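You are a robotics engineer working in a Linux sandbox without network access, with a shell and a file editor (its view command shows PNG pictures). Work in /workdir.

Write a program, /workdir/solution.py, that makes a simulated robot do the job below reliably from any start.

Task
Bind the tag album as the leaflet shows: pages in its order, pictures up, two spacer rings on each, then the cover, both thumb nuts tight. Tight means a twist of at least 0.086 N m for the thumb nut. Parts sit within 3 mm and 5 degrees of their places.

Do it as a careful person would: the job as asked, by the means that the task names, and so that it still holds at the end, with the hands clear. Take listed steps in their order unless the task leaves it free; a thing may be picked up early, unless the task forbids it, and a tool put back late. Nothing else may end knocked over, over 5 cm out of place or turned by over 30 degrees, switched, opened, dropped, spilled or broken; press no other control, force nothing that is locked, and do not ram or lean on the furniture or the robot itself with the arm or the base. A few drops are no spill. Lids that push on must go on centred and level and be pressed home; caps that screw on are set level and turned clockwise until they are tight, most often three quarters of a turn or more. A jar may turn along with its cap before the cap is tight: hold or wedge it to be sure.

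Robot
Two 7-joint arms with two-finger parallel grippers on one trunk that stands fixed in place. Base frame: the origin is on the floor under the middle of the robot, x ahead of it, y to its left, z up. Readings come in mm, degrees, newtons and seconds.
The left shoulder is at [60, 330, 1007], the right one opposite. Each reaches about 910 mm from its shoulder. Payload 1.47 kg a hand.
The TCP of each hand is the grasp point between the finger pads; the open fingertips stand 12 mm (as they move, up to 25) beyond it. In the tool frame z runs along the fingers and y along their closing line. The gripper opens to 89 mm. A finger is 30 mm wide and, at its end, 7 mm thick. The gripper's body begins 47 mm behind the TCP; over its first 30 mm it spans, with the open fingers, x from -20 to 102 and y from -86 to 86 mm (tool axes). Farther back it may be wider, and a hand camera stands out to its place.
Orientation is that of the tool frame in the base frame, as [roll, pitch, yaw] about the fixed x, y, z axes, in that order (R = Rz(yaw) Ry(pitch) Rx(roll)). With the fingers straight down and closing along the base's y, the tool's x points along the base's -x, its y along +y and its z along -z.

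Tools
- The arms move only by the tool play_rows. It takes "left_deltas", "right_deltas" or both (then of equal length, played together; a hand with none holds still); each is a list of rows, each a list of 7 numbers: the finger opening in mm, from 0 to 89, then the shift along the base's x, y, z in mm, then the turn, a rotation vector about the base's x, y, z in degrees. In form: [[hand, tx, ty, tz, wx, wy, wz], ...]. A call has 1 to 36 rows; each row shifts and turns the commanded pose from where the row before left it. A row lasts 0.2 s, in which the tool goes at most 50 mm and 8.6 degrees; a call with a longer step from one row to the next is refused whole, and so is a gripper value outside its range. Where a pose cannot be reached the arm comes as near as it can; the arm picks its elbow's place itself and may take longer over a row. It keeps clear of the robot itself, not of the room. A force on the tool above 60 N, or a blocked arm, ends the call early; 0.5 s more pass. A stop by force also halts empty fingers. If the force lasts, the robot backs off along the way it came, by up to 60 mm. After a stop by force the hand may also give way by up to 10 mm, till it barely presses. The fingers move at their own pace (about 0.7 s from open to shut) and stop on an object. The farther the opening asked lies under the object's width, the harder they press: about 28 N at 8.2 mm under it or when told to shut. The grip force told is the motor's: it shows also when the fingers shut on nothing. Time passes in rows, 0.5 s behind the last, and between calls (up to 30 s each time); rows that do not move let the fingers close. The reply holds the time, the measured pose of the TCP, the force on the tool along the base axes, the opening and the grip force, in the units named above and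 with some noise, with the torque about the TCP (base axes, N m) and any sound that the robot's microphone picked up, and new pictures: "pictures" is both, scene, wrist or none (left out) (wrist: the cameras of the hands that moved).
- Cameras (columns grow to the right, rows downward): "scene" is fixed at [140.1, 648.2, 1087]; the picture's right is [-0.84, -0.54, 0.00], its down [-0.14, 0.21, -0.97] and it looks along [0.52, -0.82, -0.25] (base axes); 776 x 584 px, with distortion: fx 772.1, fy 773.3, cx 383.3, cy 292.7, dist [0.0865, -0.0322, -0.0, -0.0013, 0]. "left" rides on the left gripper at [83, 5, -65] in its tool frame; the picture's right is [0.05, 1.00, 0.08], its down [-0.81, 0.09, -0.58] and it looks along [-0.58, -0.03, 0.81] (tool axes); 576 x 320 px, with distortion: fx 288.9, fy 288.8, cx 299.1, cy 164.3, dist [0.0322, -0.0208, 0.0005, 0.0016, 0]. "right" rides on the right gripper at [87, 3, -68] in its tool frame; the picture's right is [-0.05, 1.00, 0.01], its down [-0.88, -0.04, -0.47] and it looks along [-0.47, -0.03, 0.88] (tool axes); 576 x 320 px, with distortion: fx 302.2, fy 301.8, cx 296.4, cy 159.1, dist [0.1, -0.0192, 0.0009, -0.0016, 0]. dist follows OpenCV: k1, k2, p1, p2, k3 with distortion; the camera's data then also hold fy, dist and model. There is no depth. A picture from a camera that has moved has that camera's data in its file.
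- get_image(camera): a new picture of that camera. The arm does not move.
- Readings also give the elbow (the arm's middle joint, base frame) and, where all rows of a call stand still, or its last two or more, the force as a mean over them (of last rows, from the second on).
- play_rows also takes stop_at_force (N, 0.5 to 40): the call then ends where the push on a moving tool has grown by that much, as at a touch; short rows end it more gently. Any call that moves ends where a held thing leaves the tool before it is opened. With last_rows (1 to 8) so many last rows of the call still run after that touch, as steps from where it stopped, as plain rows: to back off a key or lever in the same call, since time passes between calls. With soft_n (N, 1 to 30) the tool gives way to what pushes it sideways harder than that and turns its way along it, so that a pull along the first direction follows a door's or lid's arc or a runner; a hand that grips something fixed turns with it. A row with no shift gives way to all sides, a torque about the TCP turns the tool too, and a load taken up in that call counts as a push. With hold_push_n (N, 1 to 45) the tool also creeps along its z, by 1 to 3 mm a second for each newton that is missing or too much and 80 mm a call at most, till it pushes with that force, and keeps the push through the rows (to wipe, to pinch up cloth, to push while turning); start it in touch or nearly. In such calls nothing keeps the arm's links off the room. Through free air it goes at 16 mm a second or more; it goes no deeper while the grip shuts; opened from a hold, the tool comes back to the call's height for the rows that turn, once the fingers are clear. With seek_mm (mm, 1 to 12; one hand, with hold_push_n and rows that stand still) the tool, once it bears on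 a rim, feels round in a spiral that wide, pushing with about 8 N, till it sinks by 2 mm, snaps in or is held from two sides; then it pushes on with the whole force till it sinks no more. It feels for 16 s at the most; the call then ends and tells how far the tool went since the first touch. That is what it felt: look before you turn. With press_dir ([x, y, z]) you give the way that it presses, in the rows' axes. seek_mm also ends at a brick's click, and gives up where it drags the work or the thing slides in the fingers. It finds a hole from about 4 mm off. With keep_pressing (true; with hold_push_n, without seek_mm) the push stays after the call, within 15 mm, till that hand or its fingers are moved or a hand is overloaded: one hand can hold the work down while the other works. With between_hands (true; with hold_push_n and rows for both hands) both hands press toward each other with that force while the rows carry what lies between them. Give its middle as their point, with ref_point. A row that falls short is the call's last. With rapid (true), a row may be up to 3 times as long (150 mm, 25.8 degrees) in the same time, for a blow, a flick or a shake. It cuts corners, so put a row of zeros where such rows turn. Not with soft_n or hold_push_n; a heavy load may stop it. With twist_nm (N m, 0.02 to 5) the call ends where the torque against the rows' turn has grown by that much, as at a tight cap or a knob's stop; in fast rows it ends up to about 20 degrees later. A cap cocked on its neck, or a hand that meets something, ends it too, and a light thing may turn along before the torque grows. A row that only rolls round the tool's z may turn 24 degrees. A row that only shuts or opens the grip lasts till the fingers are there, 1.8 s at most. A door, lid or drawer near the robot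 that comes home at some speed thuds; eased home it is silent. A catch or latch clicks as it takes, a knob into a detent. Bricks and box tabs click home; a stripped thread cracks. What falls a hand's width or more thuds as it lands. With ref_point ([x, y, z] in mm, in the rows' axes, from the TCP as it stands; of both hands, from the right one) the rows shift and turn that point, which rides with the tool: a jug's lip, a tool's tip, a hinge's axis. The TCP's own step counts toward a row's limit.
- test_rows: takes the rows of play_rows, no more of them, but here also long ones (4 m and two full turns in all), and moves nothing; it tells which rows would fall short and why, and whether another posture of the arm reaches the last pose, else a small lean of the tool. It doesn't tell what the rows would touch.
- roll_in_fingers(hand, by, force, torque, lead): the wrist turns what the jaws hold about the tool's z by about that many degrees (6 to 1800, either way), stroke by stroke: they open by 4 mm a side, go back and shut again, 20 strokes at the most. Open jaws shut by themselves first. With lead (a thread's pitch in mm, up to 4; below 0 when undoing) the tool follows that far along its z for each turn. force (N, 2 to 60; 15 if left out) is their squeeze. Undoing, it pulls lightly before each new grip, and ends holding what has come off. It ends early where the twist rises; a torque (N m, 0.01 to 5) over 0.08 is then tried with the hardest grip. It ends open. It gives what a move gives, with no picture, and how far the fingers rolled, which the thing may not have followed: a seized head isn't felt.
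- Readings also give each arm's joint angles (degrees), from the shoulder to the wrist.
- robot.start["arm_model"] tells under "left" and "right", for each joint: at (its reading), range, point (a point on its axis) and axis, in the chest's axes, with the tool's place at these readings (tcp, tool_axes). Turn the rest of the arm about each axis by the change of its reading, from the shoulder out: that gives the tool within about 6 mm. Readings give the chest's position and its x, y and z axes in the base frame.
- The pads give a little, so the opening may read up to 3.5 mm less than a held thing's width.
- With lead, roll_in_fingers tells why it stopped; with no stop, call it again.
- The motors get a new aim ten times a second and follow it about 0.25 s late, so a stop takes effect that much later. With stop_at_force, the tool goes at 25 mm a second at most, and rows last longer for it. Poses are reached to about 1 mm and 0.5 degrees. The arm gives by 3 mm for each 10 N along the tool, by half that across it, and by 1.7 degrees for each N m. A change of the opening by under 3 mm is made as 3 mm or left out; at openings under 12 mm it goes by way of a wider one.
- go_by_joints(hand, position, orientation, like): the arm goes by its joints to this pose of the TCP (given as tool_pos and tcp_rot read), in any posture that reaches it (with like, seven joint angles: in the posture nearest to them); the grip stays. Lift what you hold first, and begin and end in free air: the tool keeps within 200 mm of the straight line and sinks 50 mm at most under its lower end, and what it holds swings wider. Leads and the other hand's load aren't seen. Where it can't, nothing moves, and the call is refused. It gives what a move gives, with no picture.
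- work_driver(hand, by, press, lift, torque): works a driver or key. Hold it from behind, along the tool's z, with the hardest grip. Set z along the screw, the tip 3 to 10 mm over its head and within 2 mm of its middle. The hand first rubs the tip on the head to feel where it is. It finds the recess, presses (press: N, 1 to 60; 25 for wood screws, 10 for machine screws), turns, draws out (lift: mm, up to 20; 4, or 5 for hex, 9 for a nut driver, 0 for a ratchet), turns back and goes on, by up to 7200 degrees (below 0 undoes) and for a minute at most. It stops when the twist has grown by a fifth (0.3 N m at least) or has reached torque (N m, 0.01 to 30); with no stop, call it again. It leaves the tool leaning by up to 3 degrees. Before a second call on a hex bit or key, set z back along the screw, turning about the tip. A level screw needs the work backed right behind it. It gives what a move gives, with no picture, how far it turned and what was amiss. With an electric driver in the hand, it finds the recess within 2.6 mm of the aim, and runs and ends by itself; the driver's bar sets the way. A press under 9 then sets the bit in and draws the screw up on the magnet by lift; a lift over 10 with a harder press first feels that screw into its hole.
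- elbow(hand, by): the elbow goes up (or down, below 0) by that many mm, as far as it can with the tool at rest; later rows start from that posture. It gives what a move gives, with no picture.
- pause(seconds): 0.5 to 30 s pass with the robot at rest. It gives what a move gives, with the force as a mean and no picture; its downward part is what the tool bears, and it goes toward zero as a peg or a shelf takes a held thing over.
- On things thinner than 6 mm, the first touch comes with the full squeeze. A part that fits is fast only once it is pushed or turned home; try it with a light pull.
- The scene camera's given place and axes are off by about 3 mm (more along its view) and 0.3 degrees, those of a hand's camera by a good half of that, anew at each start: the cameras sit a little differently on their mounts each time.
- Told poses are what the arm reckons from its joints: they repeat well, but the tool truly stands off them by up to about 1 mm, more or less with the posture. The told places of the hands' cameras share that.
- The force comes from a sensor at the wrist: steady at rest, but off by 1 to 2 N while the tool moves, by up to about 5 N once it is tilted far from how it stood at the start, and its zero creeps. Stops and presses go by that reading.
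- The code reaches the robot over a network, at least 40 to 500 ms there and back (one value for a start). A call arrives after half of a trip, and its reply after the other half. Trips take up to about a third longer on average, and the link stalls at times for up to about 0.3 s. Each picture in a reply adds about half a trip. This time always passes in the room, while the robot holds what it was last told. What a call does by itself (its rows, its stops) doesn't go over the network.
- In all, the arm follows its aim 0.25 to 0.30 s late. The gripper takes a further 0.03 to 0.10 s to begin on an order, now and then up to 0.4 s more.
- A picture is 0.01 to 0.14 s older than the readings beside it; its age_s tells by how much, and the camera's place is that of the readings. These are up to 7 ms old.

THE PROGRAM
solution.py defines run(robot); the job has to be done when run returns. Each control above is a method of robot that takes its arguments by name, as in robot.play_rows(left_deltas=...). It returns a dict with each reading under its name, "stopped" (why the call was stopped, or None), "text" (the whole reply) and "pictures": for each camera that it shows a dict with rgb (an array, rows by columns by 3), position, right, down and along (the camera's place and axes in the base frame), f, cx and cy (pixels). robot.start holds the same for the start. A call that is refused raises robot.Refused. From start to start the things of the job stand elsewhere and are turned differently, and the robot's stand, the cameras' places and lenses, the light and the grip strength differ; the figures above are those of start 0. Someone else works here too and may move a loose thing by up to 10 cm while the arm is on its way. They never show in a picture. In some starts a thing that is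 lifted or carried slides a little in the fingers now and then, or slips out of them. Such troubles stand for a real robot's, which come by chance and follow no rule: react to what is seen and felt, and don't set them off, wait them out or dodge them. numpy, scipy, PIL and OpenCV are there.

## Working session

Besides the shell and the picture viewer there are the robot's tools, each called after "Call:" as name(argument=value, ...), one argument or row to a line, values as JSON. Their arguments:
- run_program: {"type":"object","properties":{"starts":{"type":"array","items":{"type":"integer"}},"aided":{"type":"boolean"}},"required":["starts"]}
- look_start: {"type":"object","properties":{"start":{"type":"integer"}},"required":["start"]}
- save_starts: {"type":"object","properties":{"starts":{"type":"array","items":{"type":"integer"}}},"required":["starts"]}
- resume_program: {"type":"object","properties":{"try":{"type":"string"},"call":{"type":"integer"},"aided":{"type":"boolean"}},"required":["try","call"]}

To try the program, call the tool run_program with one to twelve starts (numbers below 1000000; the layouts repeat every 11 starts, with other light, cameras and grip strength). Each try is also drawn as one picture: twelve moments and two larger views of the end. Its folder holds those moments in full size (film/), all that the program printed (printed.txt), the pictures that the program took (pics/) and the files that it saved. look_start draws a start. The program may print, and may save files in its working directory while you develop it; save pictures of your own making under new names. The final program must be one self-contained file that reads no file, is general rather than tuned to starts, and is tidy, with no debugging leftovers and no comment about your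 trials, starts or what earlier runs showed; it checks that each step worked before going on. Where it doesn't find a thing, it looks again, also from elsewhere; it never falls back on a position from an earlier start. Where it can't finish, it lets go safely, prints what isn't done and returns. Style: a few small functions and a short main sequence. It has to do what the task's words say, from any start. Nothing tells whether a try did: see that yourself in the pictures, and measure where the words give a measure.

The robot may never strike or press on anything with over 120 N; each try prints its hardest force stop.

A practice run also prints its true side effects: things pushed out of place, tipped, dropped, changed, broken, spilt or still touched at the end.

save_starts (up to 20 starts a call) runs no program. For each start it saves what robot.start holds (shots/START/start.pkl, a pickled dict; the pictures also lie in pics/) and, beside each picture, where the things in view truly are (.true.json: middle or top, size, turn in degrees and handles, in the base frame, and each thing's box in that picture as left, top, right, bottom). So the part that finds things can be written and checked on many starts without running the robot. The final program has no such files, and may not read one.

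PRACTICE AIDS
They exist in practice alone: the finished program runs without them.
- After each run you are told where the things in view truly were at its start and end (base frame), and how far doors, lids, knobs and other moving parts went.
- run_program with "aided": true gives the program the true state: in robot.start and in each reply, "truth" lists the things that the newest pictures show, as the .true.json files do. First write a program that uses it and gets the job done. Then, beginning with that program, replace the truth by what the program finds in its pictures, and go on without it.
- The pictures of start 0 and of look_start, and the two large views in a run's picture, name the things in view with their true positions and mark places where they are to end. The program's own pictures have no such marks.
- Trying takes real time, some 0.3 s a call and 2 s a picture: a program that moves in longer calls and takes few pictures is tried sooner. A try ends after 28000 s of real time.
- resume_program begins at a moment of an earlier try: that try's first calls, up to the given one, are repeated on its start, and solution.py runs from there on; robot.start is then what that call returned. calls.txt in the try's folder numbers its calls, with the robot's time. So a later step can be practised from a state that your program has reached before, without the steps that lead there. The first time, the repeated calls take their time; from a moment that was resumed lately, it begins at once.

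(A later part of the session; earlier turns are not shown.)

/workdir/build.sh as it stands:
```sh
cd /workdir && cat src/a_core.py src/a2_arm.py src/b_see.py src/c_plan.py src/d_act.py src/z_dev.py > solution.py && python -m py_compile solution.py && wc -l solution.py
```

```bash
cd /workdir && sh build.sh && wc -l solution.py src/*.py && cat src/z_dev.py
```

```text
1349 solution.py
  1349 solution.py
   180 src/a2_arm.py
   229 src/a_core.py
   261 src/b_see.py
   283 src/c_plan.py
    73 src/core0.py
   333 src/d_act.py
    21 src/exp1.py
    27 src/exp2.py
    19 src/exp3.py
    14 src/exp4.py
    20 src/exp5.py
   194 src/old_a_core.py
   135 src/old_b_see.py
    63 src/z_dev.py
  3201 total


# ================================================================ DEV HARNESS
import pickle, builtins, time, traceback, sys
np.set_printoptions(precision=2,suppress=True,linewidth=220)
FITS=[];LOG=[];VIEWS=[];NPIC={'left':0,'right':0}
def dbg(*a):
    with open('out.txt','a') as f: builtins.print(*a,file=f)
def _stack():
    f=sys._getframe(2);n=[]
    while f and f.f_code.co_name!='run':
        if f.f_code.co_name[0] not in '<_' and f.f_code.co_name not in('move','call'): n.append(f.f_code.co_name)
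        f=f.f_back
    return '/'.join(n[::-1][-4:])
class Spy:
    def __init__(s,r): s.r=r;s.start=r.start;s.Refused=r.Refused
    def __getattr__(s,n):
        def call(**k):
            t0=time.time();r=getattr(s.r,n)(**k);t0=time.time()-t0
            h=k.get('hand') or ('left' if 'left_deltas' in k else 'right')
            for c,p in r.get('pictures',{}).items():
                if c in NPIC: NPIC[c]+=1;p['index']=NPIC[c]
            LOG.append(1)
            if h+'_tool_pos' in r:
                ex=[f'{a}: {v}' for a,v in r.items() if not a.startswith(('left_','right_','chest','pictures','stopped')) and 'allow' not in a and a not in('t','text','truth')]
                dbg(' ',len(LOG),h[0],_stack(),'t',r['t'],'rt',round(t0,1),'p',r[h+'_tool_pos'],'F',r[h+'_wrist_force'],r[h+'_wrist_torque'][2],'w',r[h+'_width'],r[h+'_grip_force'],'J',[round(j) for j in r[h+'_joint angles']],('STOP '+r['stopped'][11:70]) if r['stopped'] else '',*['!!'+e for e in ex])
            if r.get('truth'): s.truth=r['truth']
            return r
        return call
_vi=View.__init__
def _view_init(s,arm,picture):
    _vi(s,arm,picture);s.id=len(VIEWS)
    if len(VIEWS)>1 and 'index' not in picture: return
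    VIEWS.append(dict(arm=arm,tool=arm.tool,width=arm.width,call=len(LOG),tag=_stack(),truth=arm.reply.get('truth'),picture={k:v for k,v in picture.items() if k!='rgb'}))
View.__init__=_view_init
QUICK=False;DROP=0;PARTS=18
_play=Arm.play;STROKES=[]
def _play2(s,path,**k):
    if DROP and s.held and (s.held.name!='ring' or RNG.random()<.25) and ('study' in _stack() or 'take' in _stack()) and RNG.random()<DROP*(.3 if 'take' in _stack() else 1):
        i=RNG.integers(len(path));dbg('DROPPING',s.held.name,path[i][1][:3,3].round())
        path=path[:i+1]+[(s.held.width+6,T) for _,T in (path[i:]+path[-1:]*2)[:2]]
    h=lean_and_heading(s.aim)[1];r=_play(s,path,**k)
    if 'twist_nm' in k and 'rapid' in k:
        STROKES.append(f"{k['twist_nm']:.2f}@{wrap(h-lean_and_heading(s.aim)[1]):.0f}" if r else '')
        return r or QUICK and len(STROKES)>1
    return r
Arm.play=_play2
_tighten=tighten
def tighten(*a):
    try: _tighten(*a)
    finally: dbg('TIGHT',*[f'{i}:{s}' for i,s in enumerate(STROKES) if s],len(STROKES));STROKES.clear()
_steps=steps
def steps(size):
    for n,p in list(_steps(size))[:PARTS]: yield n,raised(p,5*(QUICK and n=='nut'))
_run=run
def run(robot):
    global RNG
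    t=time.time();RNG=np.random.default_rng(int(robot.start['pictures']['left']['rgb'].sum()))
    try: _run(Spy(robot))
    except Exception: dbg(traceback.format_exc());builtins.print('CRASH',traceback.format_exc()[-300:])
    dbg('real',time.time()-t,'cpu',time.process_time())
    pickle.dump(FITS,open('fits.pkl','wb'))
    pickle.dump([dict(v,arm=v['arm'].name,mount_error=v['arm'].mount_error) for v in VIEWS],open('views.pkl','wb'))
```

```bash
cd /workdir && cat src/d_act.py
```

```text
# ---------------------------------------------------------------- handling

TIGHT = 0.11  # N m; the task asks for 0.086


def examine(bench, arm, part, T, grip=None, read=refit):
    """Corrects the pose of a part from close by, with the tool turned as in the pose."""
    bench.park(but=arm)
    body, margin, (top, _) = part.looks[0][0], (6, 6, 0), bench.top
    screens = [top.corners] if part.corners[:, 2].max() < top.at[2] else []
    read(arm.study(carry(part.pose, box(body.min(0) - margin, body.max(0) + margin)), T, grip, screens), part)


def see_held(arm, views):
    """Finds how a card sits in the fingers, and blanks out the held part in the views."""
    part = arm.held
    if not part.round:
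        part.pose = views[-1].tool @ arm.hold
        refit(views[-1:], part)
        arm.hold = inv(views[-1].tool) @ part.pose
    for view in views:
        view.hide(carry(view.tool @ arm.hold, part.body * 1.03))


def reach(bench, arm, part, T, grip):
    """Looks at a part from close by and lowers the fingers beside it, to the pose as corrected by that look."""
    relative = inv(part.pose) @ T
    examine(bench, arm, part, T, grip)
    above = raised(part.pose @ relative, 15)
    arm.settle(above, above[:3, 3])
    short = arm.feel(-15 * UP)
    if short > 2.5:
        bench.bumps.append(carry(arm.tool, hand_points(arm.grip)[[0, 13, 126, 139]]))
        raise Trouble(f"something is in the way beside the {part.name}")
    if short:
        arm.move(raised(arm.aim, 1))


def grasp(bench, arm, part, pick):
    reach(bench, arm, part, pick, part.width + 9)
    arm.move(grip=part.width - 10, rest=2)
    arm.held, arm.hold, arm.taken_at = part, inv(arm.tool) @ part.pose, arm.aim
    arm.hold[1, 3] = 0


def take(bench, arm, part, pick):
    grasp(bench, arm, part, pick)
    arm.move(raised(arm.aim, 15), step=5)


def release(arm):
    arm.held = None
    arm.move(grip=arm.width + 9, rest=2)
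    arm.rise()


def set_down(arm, put):
    above = raised(put, 12)
    arm.move(*arm.route(above))
    if arm.feel(-16 * UP):
        arm.move(raised(arm.aim, 0.5))
    arm.held.pose = arm.tool @ arm.hold
    release(arm)


def probe(bench, arm, onto, offset):
    """Lowers the held part over the posts, shifted by the offset; returns how far it stays above the pose."""
    part, hold = arm.held, arm.hold
    hole = np.zeros(3) if part.round else bench.hinge
    above = bench.album @ pose(offset + UP * (ENTRY + 5)) @ onto
    arm.settle(above @ inv(hold), carry(above, hole))
    way, step = {"ring": (8, 1.2), "nut": (8, 0.6)}.get(part.name, (6, 1.2))
    arm.feel(-(ENTRY + way) * bench.album[:3, 2], step)
    if not part.round:
        see_held(arm, [arm.look()])
    short = (carry(inv(bench.album) @ arm.tool @ arm.hold, hole) - carry(onto, hole))[2]
    dbg('THREAD', part.name, offset, round(short, 1))
    return short


def aim_at_posts(bench, arm, onto):
    landmarks = np.r_[carry(bench.top[0].pose, box((-25, -23, PAGE), (66, 23, PAGE))), np.repeat(bench.tips, 15, 0)]
    views = arm.study(landmarks, bench.album @ onto @ inv(arm.hold))
    see_held(arm, views)
    bench.find_posts(views)


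def thread(bench, arm, onto):
    """Brings the held card or ring onto the posts, to that pose in the album's frame, feeling round if need be."""
    name, near, far = arm.held.name, circles((1.1, 0)), circles((2.1, 0))
    for offsets in (near[::6], np.r_[near[3::6], far[::3]]):
        aim_at_posts(bench, arm, onto)
        if any(probe(bench, arm, onto, offset) < (-1.2 if name == "ring" else 1.8) for offset in (0, *offsets)):
            return
    raise Trouble(f"the {name} does not go onto its post")


def seat_nut(bench, arm, onto):
    """Feels for the place where the held nut sinks deeper than beside its hole, and presses it onto the thread."""
    beside = probe(bench, arm, onto, (4.5, 0, 0))
    for offset in (0, *circles((1.1, 0))[::6], *circles((2.1, 0))[3::6]):
        if probe(bench, arm, onto, offset) < beside - 0.7:
            break
    arm.move(rest=4, hold_push_n=8, press_dir=[0, 0, -1])
    release(arm)


def lower_home(bench, arm, place):
    """Takes the held part down the posts as far as the fingers have room, and lets it go."""
    part = arm.held
    part.pose = arm.tool @ arm.hold
    room = bench.relief(part)(arm.tool, np.r_[hand_points(part.width), hand_points(part.width + 9)])
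    way = min(room, carry(inv(bench.album @ place), part.corners)[:, 2].min()) - 2
    dbg('lower', room, way, (inv(bench.album @ place) @ part.pose)[:3, 3])
    if way > 1:
        arm.feel(-way * bench.album[:3, 2])
    release(arm)


def hold_album(bench, arm):
    """Presses a hand on the cover's far part, leaning away from the posts, so that the album cannot turn."""
    spot, away = carry(bench.top[0].pose, np.array([-35, 0, COVER]) * bench.size), azimuth(-bench.album[:3, 0])
    leans = [pose(turn=30 * toward(away + 90 + arm.side * by)) @ attitude(away - 25 * arm.side) for by in (20, 40, 60)]
    arm.move(grip=0)
    arm.press(min((touching(spot, T, 0) for T in leans), key=arm.strain))


def tighten(bench, nut, place):
    """Turns the nut on its post clockwise, stroke by stroke, till it is tight; the other hand holds the album."""
    arm, (pitch, headings) = bench.turner, plan_stroke(bench, place)
    grasp(bench, arm, nut, pose(nut.at, UP * headings[0]) @ round_grasp(nut, pitch, 10))
    at = np.r_[arm.aim[:2, 3], (bench.album @ place)[2, 3] + round_grasp(nut, pitch, 10.5 * nut.size)[2, 3]]
    shut, wide = nut.width - 10, nut.width + 7

    def turned(heading):
        return pose(at) @ attitude(heading, pitch)

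    def stroke(twist):
        return arm.play([(shut, turned(heading)) for heading in headings[2::2]], rapid=True, twist_nm=twist)

    def idle_twist(heading):
        arm.move(arm.aim, turned(heading), grip=wide, rest=2)
        return arm.twist

    def resists():
        """Takes a new grip and makes a stroke; tells whether the nut has stopped it."""
        done = np.argmin([norm(turned(heading) - arm.aim) for heading in headings])
        back = [arm.aim, *map(turned, headings[:done + 1:4][::-1]), turned(headings[0])]
        arm.play([(wide, T) for T in back] + [(shut, back[-1])], rapid=True)
        return stroke(max(idle + TIGHT - arm.twist, 0.04))

    hold_album(bench, next(other for other in bench.arms if other is not arm))
    stroke(TIGHT)
    idle = max(idle_twist(headings[-1]), idle_twist(headings[0]))
    if not any(resists() and resists() for _ in range(int(10 * 360 / np.ptp(headings)))):
        raise Trouble("the nut does not get tight")
    release(arm)
    for other in bench.arms:
        other.rise()
    examine(bench, arm, bench.top[0], arm.aim)
    bench.follow_top()


def draw_nearer(bench, card, by=25):
    """Draws a card along its rails toward the robot, after any card that lies in its way."""
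    arm = bench.nearest(card.at)
    heading = arm.outward(card.at)
    far = card.pose[:3, 1] * np.sign(card.pose[:3, 1] @ toward(heading))
    for other in bench.loose_cards:
        room = (card.at - other.at) @ far - card.width - 17
        if -card.width < room < by and apart(card.at, other.at) < 130:
            draw_nearer(bench, other, by - room + 3)
    reach(bench, arm, card, plan_hook(bench, arm, card, far), HOOK_OPENING)
    pull = -by * toward(rail_heading(card, bench.loose_cards, heading))
    dbg('DRAG', card.name[:2], pull[:2].round(), round(180 - tilt(arm.aim)))
    arm.move(pose(pull - 6 * far + 3 * UP) @ arm.aim, step=3)
    arm.rise()
    card.pose = pose(pull) @ card.pose
    examine(bench, arm, card, arm.aim)


def ready_card(bench, card, place):
    """Sees to it that a card lies where a hand can take it to the posts, and returns the plan for that."""
    for _ in range(7):
        with suppress(OutOfReach):
            return plan_binding(bench, card, place)
        try:
            arm, pick, put = plan_relay(bench, card, place)
        except OutOfReach:
            draw_nearer(bench, card)
        else:
            dbg('NUTMOVE relay')
            take(bench, arm, card, pick)
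            set_down(arm, put)
            examine(bench, arm, card, put)
    raise Trouble(f"the {card.name} stays out of reach")


def ready_nut(bench, nut, place):
    """Sees to it that a nut stands on its hole on the table, within reach, and returns the plan to take it."""
    bench.wanted = nut.at
    for _ in range(7):
        arm = bench.nearest(nut.at)
        T = pose(nut.at) @ attitude(arm.outward(nut.at), np.interp(arm.distance(nut.at), (600, 850), (10, 35)))
        examine(bench, arm, nut, T, grip=60, read=read_nut)
        upright = tilt(nut.pose) < 45
        if upright and nut.at[2] < bench.table + 12:
            with suppress(OutOfReach):
                return plan_binding(bench, nut, place)
        try:
            arm, pick, put = plan_nut_move(bench, nut, tip=not upright)
        except OutOfReach:
            arm, pick, put = plan_nut_move(bench, nut, tip=False)
        dbg('NUTMOVE', round(tilt(nut.pose)))
        take(bench, arm, nut, pick)
        set_down(arm, put)
    raise Trouble("a nut does not stay upright")


def let_go(bench):
    """Puts down what the hands hold, unless it is on the posts, and takes them away."""
    for arm in bench.arms:
        if arm.clear_level and arm.aim is not arm.home:
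            with suppress(Trouble):
                arm.rise() if arm.held and not bench.threaded else release(arm)
    bench.park()
    for arm in bench.arms:
        if arm.held:
            set_down(arm, plan_return(bench, arm))
            arm.go_home()


# ---------------------------------------------------------------- the job

TRIES_A_STEP = 6


def steps(size):
    """The parts in the leaflet's order, each with its place in the album."""
    for number, card in enumerate(LEAFLET + ["front cover"]):
        level = COVER + number * PAGE
        yield card, pose(UP * level * size)
        name, above = ("ring", SHEET) if card in LEAFLET else ("nut", COVER + NUT / 2)
        for hole in HOLES:
            yield name, pose((hole + UP * (level + above)) * size)


def choose(bench, name, place):
    """A loose part of that name, made ready to be taken, and the plan for it."""
    parts = [part for part in bench.loose_cards + bench.rings + bench.nuts if part.name == name]
    if not parts:
        raise Trouble(f"no {name} is in sight")
    part, bench.wanted = parts[0], parts[0].at
    return part, {"ring": plan_binding, "nut": ready_nut}.get(name, ready_card)(bench, part, place)


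def fetch(bench, name, place):
    """Takes a loose part of that name and threads it on the posts."""
    bench.threaded = None
    part, (arm, pick, put) = choose(bench, name, place)
    onto = inv(bench.album) @ put @ inv(pick) @ part.pose
    take(bench, arm, part, pick)
    bench.rings, bench.nuts = ([other for other in parts if other is not part] for parts in (bench.rings, bench.nuts))
    if name == "nut":
        aim_at_posts(bench, arm, onto)
        bench.threaded = arm, put
        seat_nut(bench, arm, onto)
    else:
        thread(bench, arm, onto)
        bench.threaded = arm, put
        lower_home(bench, arm, place)


def on_posts(bench, name, place):
    """The part that was last threaded, as close views show it; None if it is not on the posts."""
    part = Part(name, bench.album @ place, bench.size)
    with suppress(NotThere):
        if bench.threaded:
            arm, put = bench.threaded
            examine(bench, arm, part, put)
            return part if apart(part.at, carry(bench.album, place[:3, 3])) < 5 else None


def bind(bench, name, place):
    """Adds a part to the album, going on from where a trouble has left it, and checks how it sits."""
    part = on_posts(bench, name, place)
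    if not part:
        fetch(bench, name, place)
        part = on_posts(bench, name, place)
    if part and name == "nut":
        tighten(bench, part, place)
        part = on_posts(bench, name, place)
    if not part:
        raise Trouble(f"the {name} is not on the posts")
    off = inv(bench.album @ place) @ part.pose
    dbg('BOUND', name, off[:3, 3], turn_of(off))
    if norm(off[:2, 3]) > 3 or off[2, 3] > 3.5 or norm(turn_of(off)) > 3:
        raise Trouble(f"the {name} does not sit in its place")
    if not part.round:
        bench.cards[name], bench.skew = part, turn_of(off)[2]
    bench.bound.append((name, place))
    bench.threaded = None


def work(bench):
    """Looks over the table, gets the nuts out of the way and binds the parts that are still loose."""
    let_go(bench)
    bench.survey()
    todo = list(steps(bench.size))[len(bench.bound) - 1:]
    if len(bench.bound) == 1:
        for nut in bench.nuts[:2]:
            with suppress(OutOfReach, NotThere):
                ready_nut(bench, nut, todo[-1][1])
    for name, place in todo:
        bind(bench, name, place)


def run(robot):
    bench, names, setbacks = Bench(robot), [name for name, _ in steps(1)], []
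    while len(bench.bound) <= len(names) and setbacks.count(len(bench.bound)) < TRIES_A_STEP:
        try:
            work(bench)
        except (Trouble, robot.Refused) as trouble:
            print(f"Trouble: {trouble}")
            dbg('TROUBLE', trouble, '\n', traceback.format_exc()[-900:])
            setbacks.append(len(bench.bound))
            bench.duds.append(bench.wanted)
    with suppress(Trouble, robot.Refused):
        let_go(bench)
    left = names[len(bench.bound) - 1:]
    print("Not done: " + ", ".join(left) if left else "The album is bound.")
```

```bash
cd /workdir && cat src/a_core.py src/a2_arm.py
```

```text
"""Binds the tag album: five pages with two spacer rings on each, the front cover and two thumb nuts."""
from contextlib import suppress
from functools import cached_property
from itertools import product

import cv2
import numpy as np
from numpy.linalg import inv, norm
from scipy import ndimage
from scipy.spatial.transform import Rotation

UP = np.array([0.0, 0.0, 1.0])
TOO_COSTLY = 10


class Trouble(Exception):
    """A step did not work out."""


class OutOfReach(Trouble):
    """No grasp will do."""


class NotThere(Trouble):
    """A part does not show where it was expected."""


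# ---------------------------------------------------------------- geometry (mm, degrees, 4 x 4 poses)

def wrap(angle):
    return (angle + 180) % 360 - 180


def azimuth(v):
    return np.degrees(np.arctan2(v[1], v[0]))


def apart(a, b):
    """The distance as seen from above."""
    return norm((a - b)[..., :2], axis=-1)


def toward(angle):
    a = np.radians(angle)
    return np.stack([np.cos(a), np.sin(a), 0 * a], -1)


def pose(at=(0, 0, 0), turn=(0, 0, 0)):
    T = np.eye(4)
    T[:3, :3] = cv2.Rodrigues(np.radians(np.asarray(turn, float)))[0]
    T[:3, 3] = at
    return T


def turn_of(T):
    return Rotation.from_matrix(T[:3, :3]).as_rotvec(degrees=True)


def carry(T, points):
    return np.asarray(points, float) @ T[:3, :3].T + T[:3, 3]


def about(point, turn):
    return pose(point, turn) @ pose(-point)


def tilt(T):
    return np.degrees(np.arccos(np.clip(T[2, 2], -1, 1)))


def raised(T, by):
    return pose(UP * by) @ T


def attitude(heading, pitch=0, roll=0):
    """Fingers down with the camera on the side of the heading; pitch lifts the camera."""
    return pose(turn=UP * heading) @ pose(turn=(roll, 0, 0)) @ pose(turn=(0, -pitch, 0)) @ np.diag([1.0, -1, -1, 1])


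def lean_and_heading(T):
    axis = np.cross(-UP, T[:3, 2])
    lean = axis / max(norm(axis), 1e-9) * np.degrees(np.arctan2(norm(axis), -T[2, 2]))
    return lean, azimuth((pose(turn=-lean) @ T)[:3, 0])


def on_level(eye, point, z):
    """Where the ray from the eye through the point meets the level z."""
    return eye + (point - eye) * (z - eye[2]) / (point - eye)[..., 2:]


def grid(xs, ys, zs):
    return np.array(list(product(xs, ys, zs)), float)


def oblong(start, end, width, *zs):
    return grid((start, end), (-width / 2, width / 2), zs)


def box(low, high):
    return grid(*np.linspace(low, high, 5).T)


def circles(*radius_and_z):
    return np.vstack([toward(np.arange(0, 360, 10)) * radius + UP * z for radius, z in radius_and_z])


def ramp(value, fine, limit):
    """A cost that is 0 up to the fine value and TOO_COSTLY at the limit."""
    return TOO_COSTLY * np.maximum((value - fine) / (limit - fine), 0) ** 2


# ---------------------------------------------------------------- the kit
# The figures hold for a kit of size 1; the size of the kit at hand is measured. A card's x points to its
# holes. Cards and rings have their origin in the underside, a nut in its middle, with the hole toward -z.

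LEAFLET = ["blue page", "orange page", "purple page", "yellow page", "red page"]
HOLES = grid([62.7], (-17.8, 17.8), [0])
COVER, SHEET, PAGE, RING, NUT, POST, RAIL = 5, 1.5, 6.7, 5.1, 13.6, 52, 12.3
BODIES = {
    **dict.fromkeys(["back cover", "front cover"], [oblong(-79.2, 79.2, 55.3, 0, COVER)]),
    **dict.fromkeys(LEAFLET, [oblong(-77.4, 77.4, 53.6, 0, SHEET), oblong(-73.7, 39.5, 47.7, PAGE)]),
    "ring": [circles((8, 0), (8, RING))],
    "nut": [circles((8.2, -NUT / 2), (8.2, 5.2), (7.4, NUT / 2))],
}
# Convex bodies whose outlines show in pictures, each with how it differs from its surroundings, if that is known.
LIGHTER, DARKER, YELLOWER = (1, 1, 1), (-1, -1, -1), (1.5, 1.5, -3)
LOOKS = {
    "back cover": [(oblong(-70.8, 48.3, 46.2, COVER), LIGHTER)],
    "front cover": [(oblong(-57.2, 17.8, 34, COVER), LIGHTER)],
    **dict.fromkeys(LEAFLET, [(oblong(-65.1, 32.35, 39.7, PAGE), LIGHTER)]),
    "ring": [(circles((8, RING)), None), (circles((2.9, RING)), DARKER)],
    "nut": [(BODIES["nut"][0], YELLOWER), (circles((2.5, -NUT / 2)), DARKER)],
}
# A card's colour against the white of its panel, and how light the picture in that panel is.
TINTS = {"blue page": (0.47, 0.72, 1, 0.56), "orange page": (1, 0.57, 0.3, 0.34), "red page": (1, 0.37, 0.32, 0.7),
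         "purple page": (0.82, 0.61, 1, 0.5), "yellow page": (1, 0.86, 0.35, 0.62), "cover": (0.79, 1, 0.96, 0.98)}


class Part:
    def __init__(self, name, place, size, views=()):
        self.name, self.pose, self.size, self.views = name, place, size, views
        self.looks = [(body * size, polarity) for body, polarity in LOOKS[name]]
        self.body = np.vstack(BODIES[name]) * size
        self.width = np.ptp(self.body[:, 1])
        self.round = name in ("ring", "nut")

    @property
    def at(self):
        return self.pose[:3, 3]

    @property
    def on_its_side(self):
        return 45 < tilt(self.pose) < 135

    @property
    def corners(self):
        return carry(self.pose, self.body)


# ---------------------------------------------------------------- cameras and arms

def tip_length(opening):
    """How far the fingertips stand beyond the TCP."""
    return np.interp(opening, [0, 16, 30, 42, 54, 62, 70, 89], [24.8, 25.3, 25, 24.1, 22.5, 20.9, 18.7, 12.5])


def hand_points(opening):
    """Points on the fingers and on the front of the gripper, its camera and the wrist, in the tool frame."""
    tip, half = tip_length(opening), opening / 2
    finger = np.vstack([grid(np.linspace(-x, x, 7), (half + 1, half + thick), [tip - back]) for x, thick, back in
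                        ((13, 7.4, 0), (15.5, 7.4, 2), (15.5, 7.4, 8), (15.5, 8, 16), (15.5, 10, 25), (15.5, 12, 36),
                         (15.5, 18, 43), (15.5, 24, 50), (15.5, 24, 60))])
    return np.vstack([finger, finger * (1, -1, 1), grid(range(-20, 21, 10), range(-80, 81, 10), [-47]),
                      grid([-20], range(-80, 81, 10), (-57, -67, -77)),
                      grid(range(30, 103, 6), range(-30, 31, 6), [-47]),
                      grid([-45], range(-40, 41, 10), range(-160, -89, 10))])


class View:
    """A picture from a hand's camera, with the means to look up points of the room in it."""

    def __init__(self, arm, picture):
        self.arm, self.picture, self.tool, self.opening = arm, picture, arm.tool, arm.width
        self.told = pose(picture["position"])
        self.told[:3, :3] = np.column_stack([picture[k] for k in ("right", "down", "along")])
        self.white = np.percentile(picture["rgb"][::4, ::4], 75, axis=(0, 1)) + 1

    @property
    def camera(self):
        return self.told @ self.arm.mount_error

    @property
    def eye(self):
        return self.camera[:3, 3]

    @cached_property
    def image(self):
        self.image = cv2.GaussianBlur(np.float32(self.picture["rgb"]), (0, 0), 0.6)
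        half, tip = self.opening / 2, tip_length(self.opening)
        finger = np.r_[grid((-16, 17), (half, half + 9), [tip + 1]), grid((-16, 17), (half, half + 24), [-25])]
        return self.hide(carry(self.tool, finger), carry(self.tool, finger * (1, -1, 1))).image

    def hide(self, *bodies):
        for points in bodies:
            cv2.fillConvexPoly(self.image, cv2.convexHull(np.int32(self.pixels(points).round())), (np.nan,) * 3)
        return self

    def pixels(self, points):
        p = carry(inv(self.camera), points)
        x, y = np.moveaxis(np.clip(p[..., :2] / np.maximum(p[..., 2:], 1), -4, 4), -1, 0)
        lens, r = self.picture, np.minimum(x * x + y * y, 2.2)
        k1, k2, p1, p2, k3 = lens.get("dist", np.zeros(5))
        gain = np.polyval([k3, k2, k1, 1], r)
        u = x * gain + 2 * p1 * x * y + p2 * (r + 2 * x * x)
        v = y * gain + 2 * p2 * x * y + p1 * (r + 2 * y * y)
        return np.stack([u * lens["f"] + lens["cx"], v * lens.get("fy", lens["f"]) + lens["cy"]], -1)

    def sample(self, pixels):
        """Colours at a grid of pixels; NaN outside the picture and where it is hidden."""
        return cv2.remap(self.image, np.float32(pixels), None, cv2.INTER_LINEAR, borderValue=(np.nan,) * 3)

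    def colours(self, points):
        return self.sample(self.pixels(points.reshape(-1, *points.shape[-2:]))).reshape(points.shape)

    def tint(self, points, rank=50):
        return np.percentile(self.colours(points), rank, axis=0) / self.white + 0.01

    def shows(self, points):
        return np.isfinite(self.colours(points)).all()


class Arm:
    def __init__(self, robot, name):
        self.robot, self.name, self.reply = robot, name, robot.start
        self.side = 1 if name == "left" else -1
        self.shoulder = np.add(robot.start["chest position"], robot.start["arm_model"][name]["point"][0])
        self.home = pose(self.shoulder + (460, 150 * self.side, 0)) @ attitude(0, 10)
        self.aim, self.grip, self.mount_error = self.tool, self.width, np.eye(4)
        self.mount = inv(self.tool) @ View(self, robot.start["pictures"][name]).told
        self.clear_level = self.held = self.hold = self.taken_at = None

    def read(self, what):
        return np.array(self.reply[f"{self.name}_{what}"], float)

    @property
    def tool(self):
        turn = Rotation.from_euler("xyz", self.read("tcp_rot"), degrees=True)
        return pose(self.read("tool_pos"), turn.as_rotvec(degrees=True))

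    @property
    def width(self):
        return float(self.read("width"))

    @property
    def twist(self):
        return self.read("wrist_torque")[2]

    def outward(self, point):
        return azimuth(point - self.shoulder)

    def distance(self, point):
        return apart(point, self.shoulder)

    def posture(self, T):
        """For poses of the tool: how much farther the arm could stretch, and how its wrist is bent and twisted."""
        span = np.einsum("...i,...ij", self.shoulder - T[..., :3, 3], T[..., :3, :3])
        span = span - span * (76, 76, 0) / norm(span[..., :2], axis=-1, keepdims=True) + UP * 246.8
        length = norm(span, axis=-1, keepdims=True)
        elbow = 0.55 * span + T[..., 2, :3] * np.sqrt(np.maximum(298 ** 2 - (0.46 * length) ** 2, 0))
        x, y, z = np.moveaxis(-elbow, -1, 0)
        return 647.5 - length[..., 0], azimuth((z, np.hypot(x, y))), abs(azimuth((x, y)))

    def strain(self, T):
        slack, bend, twist = self.posture(T)
        return ramp(slack, 22, 2) + ramp(bend, 50, 22) + ramp(twist, 112, 155)

    def wrist_turn(self, T):
        """The heading counted from the middle of the last joint's range."""
        return wrap(lean_and_heading(T)[1] - self.outward(T[:3, 3]))

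    def way(self, start, goal, step):
        """Poses from the start to the goal that turn the way round which the wrist can go."""
        ends = [np.r_[T[:3, 3], lean_and_heading(T)[0], self.outward(T[:3, 3]) + self.wrist_turn(T)]
                for T in (start, goal)]
        change = ends[1] - ends[0]
        count = int(max(norm(change[:3]) / step, (norm(change[3:6]) + abs(change[6])) / min(step, 8))) + 1
        return [pose(c[:3], c[3:6]) @ attitude(c[6]) for c in np.linspace(*ends, count + 1)[1:]]

    def play(self, path, pictures="none", **options):
        """Plays a row for each opening and pose of the path; returns whether a stop has ended it."""
        rows = []
        for grip, T in path:
            rows.append(np.r_[grip, (T - self.aim)[:3, 3], turn_of(T @ inv(self.aim))].round(6).tolist())
            self.grip, self.aim = grip, T
        while rows:
            part, rows = rows[:36], rows[36:]
            self.reply = self.robot.play_rows(**{f"{self.name}_deltas": part}, **options,
                                              pictures="none" if rows else pictures)
            if self.held and not -8 < self.width - self.held.width < 3:
                lost, self.held, self.aim = self.held, None, self.tool
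                raise Trouble(f"the {lost.name} is not in the hand")
            if self.reply["stopped"] or "out of reach" in self.reply["text"]:
                self.aim = self.tool
                if not (self.reply["stopped"] and options.keys() & {"stop_at_force", "twist_nm"}):
                    raise Trouble(f"the {self.name} arm was stopped on its way")
                return True
        if norm((self.aim - self.tool)[:3, 3]) > 4:
            self.aim = self.tool
        return False

    def move(self, *goals, grip=None, step=35, rest=0, **options):
        grip, poses = self.grip if grip is None else float(np.clip(grip, 0, 89)), [self.aim]
        for goal in goals:
            poses += self.way(poses[-1], goal, step)
        return self.play([(grip, T) for T in poses[1:] + poses[-1:] * max(rest, not goals)], **options)

    @property
    def wound_up(self):
        return abs(self.read("joint angles")[2]) > 55

    def go_home(self):
        """Goes out of the way, in the end by the joints, into the posture with the elbow up."""
        if self.clear_level:
            with suppress(Trouble):
                self.move(*self.route(self.home))
        at, turn = self.home[:3, 3], Rotation.from_matrix(self.home[:3, :3]).as_euler("xyz", degrees=True)
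        like = np.array([-self.side * self.outward(at), 15, 0, 105, 0, 60, self.side * self.wrist_turn(self.home)])
        self.reply = self.robot.go_by_joints(hand=self.name, position=at.tolist(), orientation=turn.tolist(),
                                             like=like.tolist())
        self.aim = self.home

    def hovering(self, T):
        """The pose, raised till the hand and what it holds are clear above all things, and drawn into reach."""
        points = hand_points(self.grip)
        if self.held:
            points = np.r_[points, carry(self.hold, self.held.body)]
        T = raised(T, max(self.clear_level - carry(T, points)[:, 2].min(), 0))
        return pose(toward(self.outward(T[:3, 3])) * min(self.posture(T)[0] - 10, 0)) @ T

    def route(self, goal):
        """Poses that lead up, across and down to the goal."""
        if norm((goal - self.aim)[:2, 3]) < 8 and norm(turn_of(goal @ inv(self.aim))) < 6:
            return [goal]
        start, end = self.hovering(self.aim), self.hovering(goal)
        return [start, *map(self.hovering, self.way(start, end, 35)[2:-1:3]), end, goal]

    def settle(self, goal, point):
        """Comes down onto the goal, and again with a better aim, till the point that rides with the tool is right."""
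        self.move(*self.route(raised(goal, 4)))
        aim = goal
        for _ in range(4):
            self.move(raised(aim, 4), aim, step=4.5, rest=1)
            miss = goal @ inv(self.tool)
            dbg('settle', carry(miss, point) - point, turn_of(miss))
            if norm((carry(miss, point) - point) * (1, 1, 0.4)) < 0.45:
                return
            aim = miss @ aim

    def feel(self, shift, step=1.5):
        """Moves on gently; returns how far short of the whole shift a touch has stopped it."""
        goal = pose(shift) @ self.tool
        self.move(pose(shift) @ self.aim, step=step, stop_at_force=3)
        return (goal - self.tool)[:3, 3] @ shift / norm(shift) if self.reply["stopped"] else 0

    def press(self, T):
        """Keeps the fingertips pressed on what they touch in the pose, without pushing it aside."""
        self.move(*self.route(raised(T, 10)))
        self.move(raised(T, 4), step=2, rest=3)
        spot, push = self.tool[:3, 3], dict(hold_push_n=6, press_dir=[0, 0, -1], keep_pressing=True)
        self.move(rest=6, **push)
        if abs(self.tool - T)[2, 3] > 8:
            raise Trouble(f"there is nothing under the {self.name} hand")
        for _ in range(2):
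            self.move(pose((spot - self.tool[:3, 3]) * (1, 1, 0)) @ self.aim, step=3, rest=3, **push)

    def rise(self):
        self.move(raised(self.aim, 15), step=5)
        self.move(self.hovering(self.aim))

    def look(self, *goals, **options):
        self.move(*goals, rest=2, pictures="wrist", **options)
        return View(self, self.reply["pictures"][self.name])

    def sighting(self, point, T, ray):
        """The pose, shifted sideways till the camera sees the point along the ray of the tool frame."""
        eye = (T @ self.mount @ self.mount_error)[:3, 3]
        return pose(point - on_level(eye, eye + T[:3, :3] @ ray, point[2])) @ T

    def unseen(self, points, T, opening, screens):
        """The share of the points that would be outside the picture or hidden, with the tool in that pose."""
        view = View(self, self.robot.start["pictures"][self.name])
        view.tool, view.told, view.opening = T, T @ self.mount, opening
        view.hide(*screens)
        if self.held:
            view.hide(carry(T @ self.hold, self.held.body * 1.05))
        return np.isnan(view.colours(points)).mean()

    def study(self, points, T, grip=None, screens=()):
        """Two views of the points with the tool turned as in the pose, so that the arm's own errors cancel there."""
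        rays = grid(np.linspace(-0.2, -0.95, 6), np.linspace(-0.9, 0.9, 13), [1])
        poses = np.array([self.sighting(points.mean(0), self.hovering(T), ray) for ray in rays])
        steep = -rays @ T[2, :3] / norm(rays, axis=1)
        cost = self.strain(poses) + ramp(steep, 1, 0.3) + ramp(norm(rays - (-0.43, 0, 1), axis=1), 0, 2)
        cost += [TOO_COSTLY * self.unseen(points, T, grip or self.width, screens) for T in poses]
        pairs = cost + cost[:, None] + ramp(norm(rays - rays[:, None], axis=2), 0.7, 0)
        chosen = poses[list(np.unravel_index(pairs.argmin(), pairs.shape))]
        dbg('study', *rays[list(np.unravel_index(pairs.argmin(), pairs.shape))], pairs.min())
        return [self.look(*self.route(T), grip=grip).hide(*screens)
                for T in sorted(chosen, key=lambda T: norm(T - self.aim))]
```

```bash
cd /workdir && cat src/b_see.py
```

```text
# ---------------------------------------------------------------- fitting shapes to pictures

def outline(view, T, body):
    """Points along the outline that a convex body has in the view, their pixels and outward normals."""
    p = carry(inv(view.camera) @ T, body)
    loop = cv2.convexHull(np.float32(p[:, :2] / np.maximum(p[:, 2:], 1)), returnPoints=False).ravel()
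    corners = body[np.r_[loop, loop[0]]]
    run = np.r_[0, np.cumsum(norm(np.diff(view.pixels(carry(T, corners)), axis=0), axis=1))]
    marks = np.linspace(0, run[-1], int(np.clip(run[-1] / 2, 8, 300)))
    points = np.stack([np.interp(marks, run, c) for c in corners.T], -1)
    normals = np.diff(view.pixels(carry(T, points)), axis=0)[:, ::-1] * (1, -1)
    points = (points[1:] + points[:-1]) / 2
    return points, view.pixels(carry(T, points)), normals / (norm(normals, axis=1, keepdims=True) + 1e-9)


def edges(view, pixels, normals, polarity, reach):
    """The nearest clear edge along each normal, and its contrast from 0 to 1 (NaN where out of sight)."""
    steps = np.arange(-reach - 1, reach + 1.1, 0.5)
    profile = view.sample(pixels[:, None] + normals[:, None] * steps[:, None])
    inner, outer = profile[:, :-2] + 10, profile[:, 2:] + 10
    strength = norm(inner - outer, axis=2) / (1.7 * profile.mean((1, 2))[:, None] + 25)
    if polarity:
        strength = np.minimum(strength, np.log(inner / outer) @ polarity)
    before, here, after, steps = strength[:, :-2], strength[:, 1:-1], strength[:, 2:], steps[2:-2]
    peaks = (here * (here > before) * (here >= after)).clip(0)
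    best = np.arange(len(here)), np.argmax(peaks / (1 + (steps / reach) ** 2), axis=1)
    nudge = (after - before)[best] / np.maximum(2 * here - before - after, 1e-6)[best] / 4
    offset = steps[best[1]] + np.nan_to_num(nudge).clip(-0.25, 0.25)
    return pixels + normals * offset[:, None], np.minimum(peaks[best] / 0.08, 1)


def fit(views, shape, start, give, reaches=(6, 3, 2, 1.5)):
    """Moves a shape from the start until its outlines lie on the edges in the views.

    give tells how far it may be off: in x, y and z, about these axes, and in scale.
    Returns its pose, the share of its outlines that is matched, and its scale.
    """
    give, x = np.pad(np.array(give, float), (0, 7 - len(give))), np.zeros(7)

    def placed(x):
        return start @ pose(give[:3] * x[:3], give[3:6] * x[3:6]), 1 + give[6] * x[6]

    def misses(x):
        T, scale = placed(x)
        return np.concatenate([((view.pixels(carry(T, points * scale)) - found) * normals).sum(1)
                               for view, points, normals, found, _ in matches])

    for reach in reaches:
        (T, scale), matches = placed(x), []
        for view, (body, polarity) in product(views, shape):
            if np.ptp(body[:, 2]) or carry(inv(T), view.eye)[2] * body[0, 2] > body[0, 2] ** 2:
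                points, pixels, normals = outline(view, T, body * scale)
                matches.append((view, points / scale, normals, *edges(view, pixels, normals, polarity, reach)))
        contrast, miss, step = np.concatenate([m[4] for m in matches]), misses(x), np.zeros(7)
        slopes = np.stack([(misses(x + d) - miss) * 100 if d @ give else 0 * miss for d in np.eye(7) / 100], -1)
        for tolerance in reach * np.array([2, 1, 0.5, 0.3, 0.3]):
            weighted = slopes.T * np.nan_to_num(contrast) ** 2 / (1 + ((miss + slopes @ step) / tolerance) ** 2)
            step = -np.linalg.solve(weighted @ slopes + 4 * np.eye(7), weighted @ miss + 4 * x)
        x = x + step
    matched = np.nansum(np.minimum(2 * contrast, 1) * (abs(miss + slopes @ step) < 0.53 * reach))
    T, scale = placed(x)
    return T, matched / max(np.isfinite(contrast).sum(), 0.3 * len(contrast)), scale


def calibrate(views):
    """Finds how a camera truly sits on its hand from where its views show the open fingertips."""
    first = views[0]
    blend = View(first.arm, first.picture)
    blend.image = cv2.GaussianBlur(np.float32(np.mean([view.picture["rgb"] for view in views], 0)), (0, 0), 0.6)
    tip = np.vstack([grid((-x, x), first.opening / 2 + np.array([0.6, 7.4]), [z])
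                     for x, z in ((15.5, 0), (15.5, 9.3), (14.8, 11), (13, 11.8))])
    fingers = [(tip, DARKER), (tip * (1, -1, 1), DARKER)]
    seen, matched, _ = fit([blend], fingers, first.tool, (4, 4, 4), (20, 12, 6, 3, 2, 1.5))
    if matched < 0.4:
        raise Trouble(f"the {first.arm.name} camera does not show its fingers")
    first.arm.mount_error = inv(first.told) @ first.tool @ inv(seen) @ first.camera


# ---------------------------------------------------------------- finding the parts

MAP = np.dstack(np.meshgrid(range(350, 1050, 2), range(-750, 750, 2), 0))


def from_above(view, z):
    """The picture laid onto the level z: its colours, the places of its cells and their spacing."""
    middle = on_level(view.eye, view.eye + view.camera[:3, 2], z)
    cell = norm(middle - view.eye) / 300
    places = middle + cell * np.dstack([*np.mgrid[-300:301, -300:301], np.zeros((601, 601))])
    return view.colours(places), places, cell


def white_panels(view):
    """Light oblongs in the view, each as pose, length and width on a level 300 mm below the camera."""
    image, places, cell = from_above(view, view.eye[2] - 300)
    white = np.nan_to_num((image / view.white).min(2), nan=9)
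    for level in np.geomspace(0.2, 1.2, 14):
        for contour in cv2.findContours(np.uint8(white > level), cv2.RETR_LIST, cv2.CHAIN_APPROX_SIMPLE)[0]:
            area = -cv2.contourArea(contour, True) * cell ** 2
            if 1600 < area < 9000:
                centre, (a, b), angle = cv2.minAreaRect(np.float32(places[contour[:, 0, 1], contour[:, 0, 0], :2]))
                if area > 0.93 * a * b and 2 < max(a, b) / min(a, b) < 2.75:
                    yield pose((*centre, places[0, 0, 2]), UP * (angle + 90 * (b > a))), max(a, b), min(a, b)


def card_sightings(view):
    """Each card in the view: its name, the way from the camera to it if it were of size 1, and its heading."""
    for panel, length, width in white_panels(view):
        def tint(xs, ys=(-0.2, 0, 0.2), rank=50):
            return view.tint(carry(panel, grid(xs, ys, [0]) * (length, width, 0)), rank)

        along = np.linspace(-0.4, 0.4, 15)
        white, margin = tint(along, (-0.47, -0.45, -0.43, 0.43, 0.45, 0.47), 75), tint((-0.55, -0.54, 0.54, 0.55))
        looks = np.r_[margin / white / (margin / white).max(), tint(along)[1] / white[1]]
        name = min(TINTS, key=lambda name: norm(looks - TINTS[name]))
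        if not norm(looks - TINTS[name]) < 0.5:
            continue
        if name == "cover":
            name = "back cover" if length > 2.37 * width else "front cover"
        card, (inset, _) = BODIES[name][0], LOOKS[name][0]
        middle, span = inset.mean(0), np.ptp(inset[:, 0])
        hole_end = (card[:, 0].max() - middle[0] - np.array([4, 6, 8])) / span
        ahead, behind = (np.nan_to_num(norm(np.log(tint(end * hole_end) / margin)), nan=0.5) for end in (1, -1))
        if abs(ahead - behind) > 0.2:
            panel = panel @ pose(turn=UP * 180 * (behind < ahead))
            yield name, (panel[:3, 3] - view.eye) * span / length - panel[:3, :3] @ middle, azimuth(panel[:3, 0])


def find_cards(views, size):
    """The cards that the views show, by name; their size, unless known, is that at which the views agree."""
    seen, fitted = {name: {} for name in LOOKS}, {}
    for view in views:
        for name, way, heading in card_sightings(view):
            seen[name][view] = way, heading
    sizes = [norm(a.eye - b.eye) / norm(sightings[a][0] - sightings[b][0]) for sightings in seen.values()
             for a, b in product(sightings, repeat=2) if norm(a.eye - b.eye) > 50]
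    if not (size or sizes):
        raise Trouble("no cards are in sight")
    size, give = size or np.median(sizes), (5, 5, 5, 2, 2, 3, 0 if size else 0.02)
    for name, sightings in seen.items():
        guesses = [pose(view.eye + size * way, UP * heading) for view, (way, heading) in sightings.items()]
        fits = [fit(list(sightings), Part(name, guess, size).looks, guess, give)
                for guess in guesses if guess[:, 0] @ sum(guesses)[:, 0] > 0.5]
        if fits:
            fitted[name] = max(fits, key=lambda result: result[1])
    size *= np.median([scale for _, _, scale in fitted.values()] or 1)
    return {name: Part(name, T, size) for name, (T, matched, _) in fitted.items() if matched > 0.3}


def roundness(view, z, radius):
    """How clearly the view shows a circle of about that radius round each place on the level z."""
    image, places, cell = from_above(view, z)
    slope = np.gradient(image, axis=0) + 1j * np.gradient(image, axis=1)
    grain = np.nan_to_num((slope ** 2).mean(2) * (image.mean(2) + 15) ** -2)
    grain /= abs(grain) + 0.03 ** 2
    around = (np.arange(-20, 21)[:, None] + 1j * np.arange(-20, 21)) * cell
    rim = np.exp(-((abs(around) - radius) / 1.2) ** 2 + 2j * np.angle(around))
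    return sum(cv2.filter2D(np.float32(f(grain)), -1, f(rim)) for f in (np.real, np.imag)) / abs(rim).sum(), places


def round_spots(views, table, top, size):
    """Places between the two levels where the views agree on something round, and how clearly; the clearest first."""
    z = table + 15
    maps = {view: roundness(view, z, 8.4 * size) for view in views}
    spots = np.array([[on_level(view.eye, place, level) for level in np.arange(table + 3, top, 3)]
                      for view, (score, places) in maps.items()
                      for place in places[(score > 0.42) & (score == ndimage.maximum_filter(score, 13))]])
    total, weights, kept = 0, 0.05, []
    for view, (score, places) in maps.items() if len(spots) else ():
        cells = (on_level(view.eye, spots, z) - places[0, 0]) / np.ptp(places[:2, 0, 0])
        weight = ((spots - view.eye)[..., 2] / norm(spots - view.eye, axis=2)) ** 10
        weight *= np.isfinite(view.colours(spots[:, :, None] + circles((9, 0))[::6])).all((2, 3))
        total += weight * ndimage.map_coordinates(ndimage.maximum_filter(score, 3), cells.T[:2], order=1).T
        weights += weight
    for clear, ray in sorted(zip(total / weights, spots), key=lambda pair: -pair[0].max()):
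        if clear.max() > 0.42 and all(apart(ray[clear.argmax()], spot) > 14 for spot, _ in kept):
            kept.append((ray[clear.argmax()], clear.max()))
    return kept


def colouring(views, spot):
    """Of the thing at the spot: how pale it is (brass less than wood, all else more), and how yellow it stands out."""
    steep = sorted((view for view in views if view.shows(spot + circles((7, 0)))), key=lambda v: norm(v.eye - spot))
    inside, outside = (np.vstack([view.colours(spot + points) / view.white + 0.01 for view in steep[:3]]).T
                       for points in (circles((4, 0), (6, 0)), circles((14, 0))))
    green, blue = inside[1:] / inside[0]
    return (np.percentile(blue, 20) + 3 * max(abs(np.median(green) - 0.83) - 0.17, 0),
            np.log(np.median(green / blue) / np.nanmedian(outside[1] / outside[2])))


def find_round_parts(views, spots, size, wood):
    """The rings among the spots, and what may be nuts, the likeliest first; wood is the paleness of a ring."""
    rings, nuts = [], []
    for spot, clear in spots:
        pale, yellow = colouring(views, spot)
        brassy = clear - max(pale / wood, 0.6) + min(yellow, 0.25)
        if clear > 0.66 and 0.78 < pale / wood < 1.4:
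            rings.append(Part("ring", pose(spot - UP * RING), size))
        elif brassy > -0.05:
            nuts.append((brassy, Part("nut", pose(spot - UP * 3), size)))
    return rings, [nut for _, nut in sorted(nuts, key=lambda pair: -pair[0])]


def refit(views, part):
    """Corrects the pose of a part from close views."""
    if part.round:
        starts, turns, near = [raised(part.pose, by) for by in (0, -4, 4)], [20 * part.on_its_side], (5, 3, 2, 1.5)
    else:
        starts, turns, near = [part.pose @ pose((by, 0, 0)) for by in (0, -7, 7)], [3, 3, 3], (5, 3, 3)
    fits = [fit(views, part.looks, start, [4, 4, 4, *turns], reaches)
            for start in starts for reaches in (near, (14, 9, *near))]
    best = max(matched for _, matched, _ in fits)
    T = next(T for T, matched, _ in fits if matched > best - 0.015)
    dbg('refit', part.name, round(best, 2), (T - part.pose)[:3, 3], turn_of(inv(part.pose) @ T), [v.id for v in views], T[:3, 3]); FITS.append((part.name, part.size, T, best, [v.id for v in views]))
    if best < 0.55:
        raise NotThere(f"the {part.name} is not where it should be")
    part.pose, part.views = T, views


def read_nut(views, nut):
    """Finds out whether a nut stands or lies, and which end has the hole."""
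    starts = [pose(nut.at + UP * by, (turn, 0, 0)) for by in (-4, 0, 4) for turn in (0, 180)]
    starts += [pose(nut.at, UP * heading) @ pose(turn=(0, 90, 0)) for heading in range(0, 360, 30)]
    nut.pose = max((fit(views, nut.looks, start, (4, 4, 4, 20 * (abs(start[2, 2]) < 0.5)), (10, 6, 4, 3, 2, 1.5))
                    for start in starts), key=lambda result: result[1])[0]
    hole_in_top = 0
    for view in views:
        facing = nut.pose[:3, 2] @ (view.eye - nut.at) / norm(view.eye - nut.at)
        middle, rim = (view.tint(carry(nut.pose, circles((radius, np.sign(facing) * NUT / 2)) * nut.size), 25).sum()
                       for radius in (1.3, 4.8))
        hole_in_top += np.nan_to_num(0.9 - middle / rim).clip(-0.15, 0.3) * facing ** 3
    if hole_in_top > 0:
        nut.pose = nut.pose @ pose(turn=(0, 180, 0))
    dbg('read_nut', nut.at, nut.pose[:3, 2], hole_in_top)
    refit(views, nut)
    gloss = [np.ptp(np.log(view.colours(nut.at + circles((1.5, 6), (3, 6))) + 15), axis=0).max() for view in views]
    if np.nanprod(gloss) < 0.1:
        raise NotThere("what was taken for a nut is not of metal")


def cluttered(views, z):
    """For each cell of the table's map, whether no view shows the bare table through it at the level z."""
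    bare = np.zeros(MAP.shape[:2], bool)
    for view in views:
        shade = np.log((view.colours(MAP + UP * z) + 4) / (view.white + 4))
        bare |= (np.ptp(shade, axis=2) < 0.08) & (shade[..., 1] > -0.4)
    return ~bare


def rail_heading(card, cards, heading):
    """The direction, near that heading, in which the rails under the card run on between the cards."""
    for view, other in product(card.views, cards):
        view.hide(carry(other.pose, other.body * 1.1))

    def sharpness(angle):
        patch = carry(pose(card.at, UP * angle), grid(range(-80, 50, 2), range(-70, 70, 2), [0]).reshape(-1, 70, 3))
        across = np.vstack([np.diff(np.log(view.colours(patch) + 15), axis=1) for view in card.views])
        return np.sum(np.nansum(across.clip(-0.15, 0.15), axis=0) ** 2)

    return max(heading + np.arange(-35, 36), key=sharpness)
```

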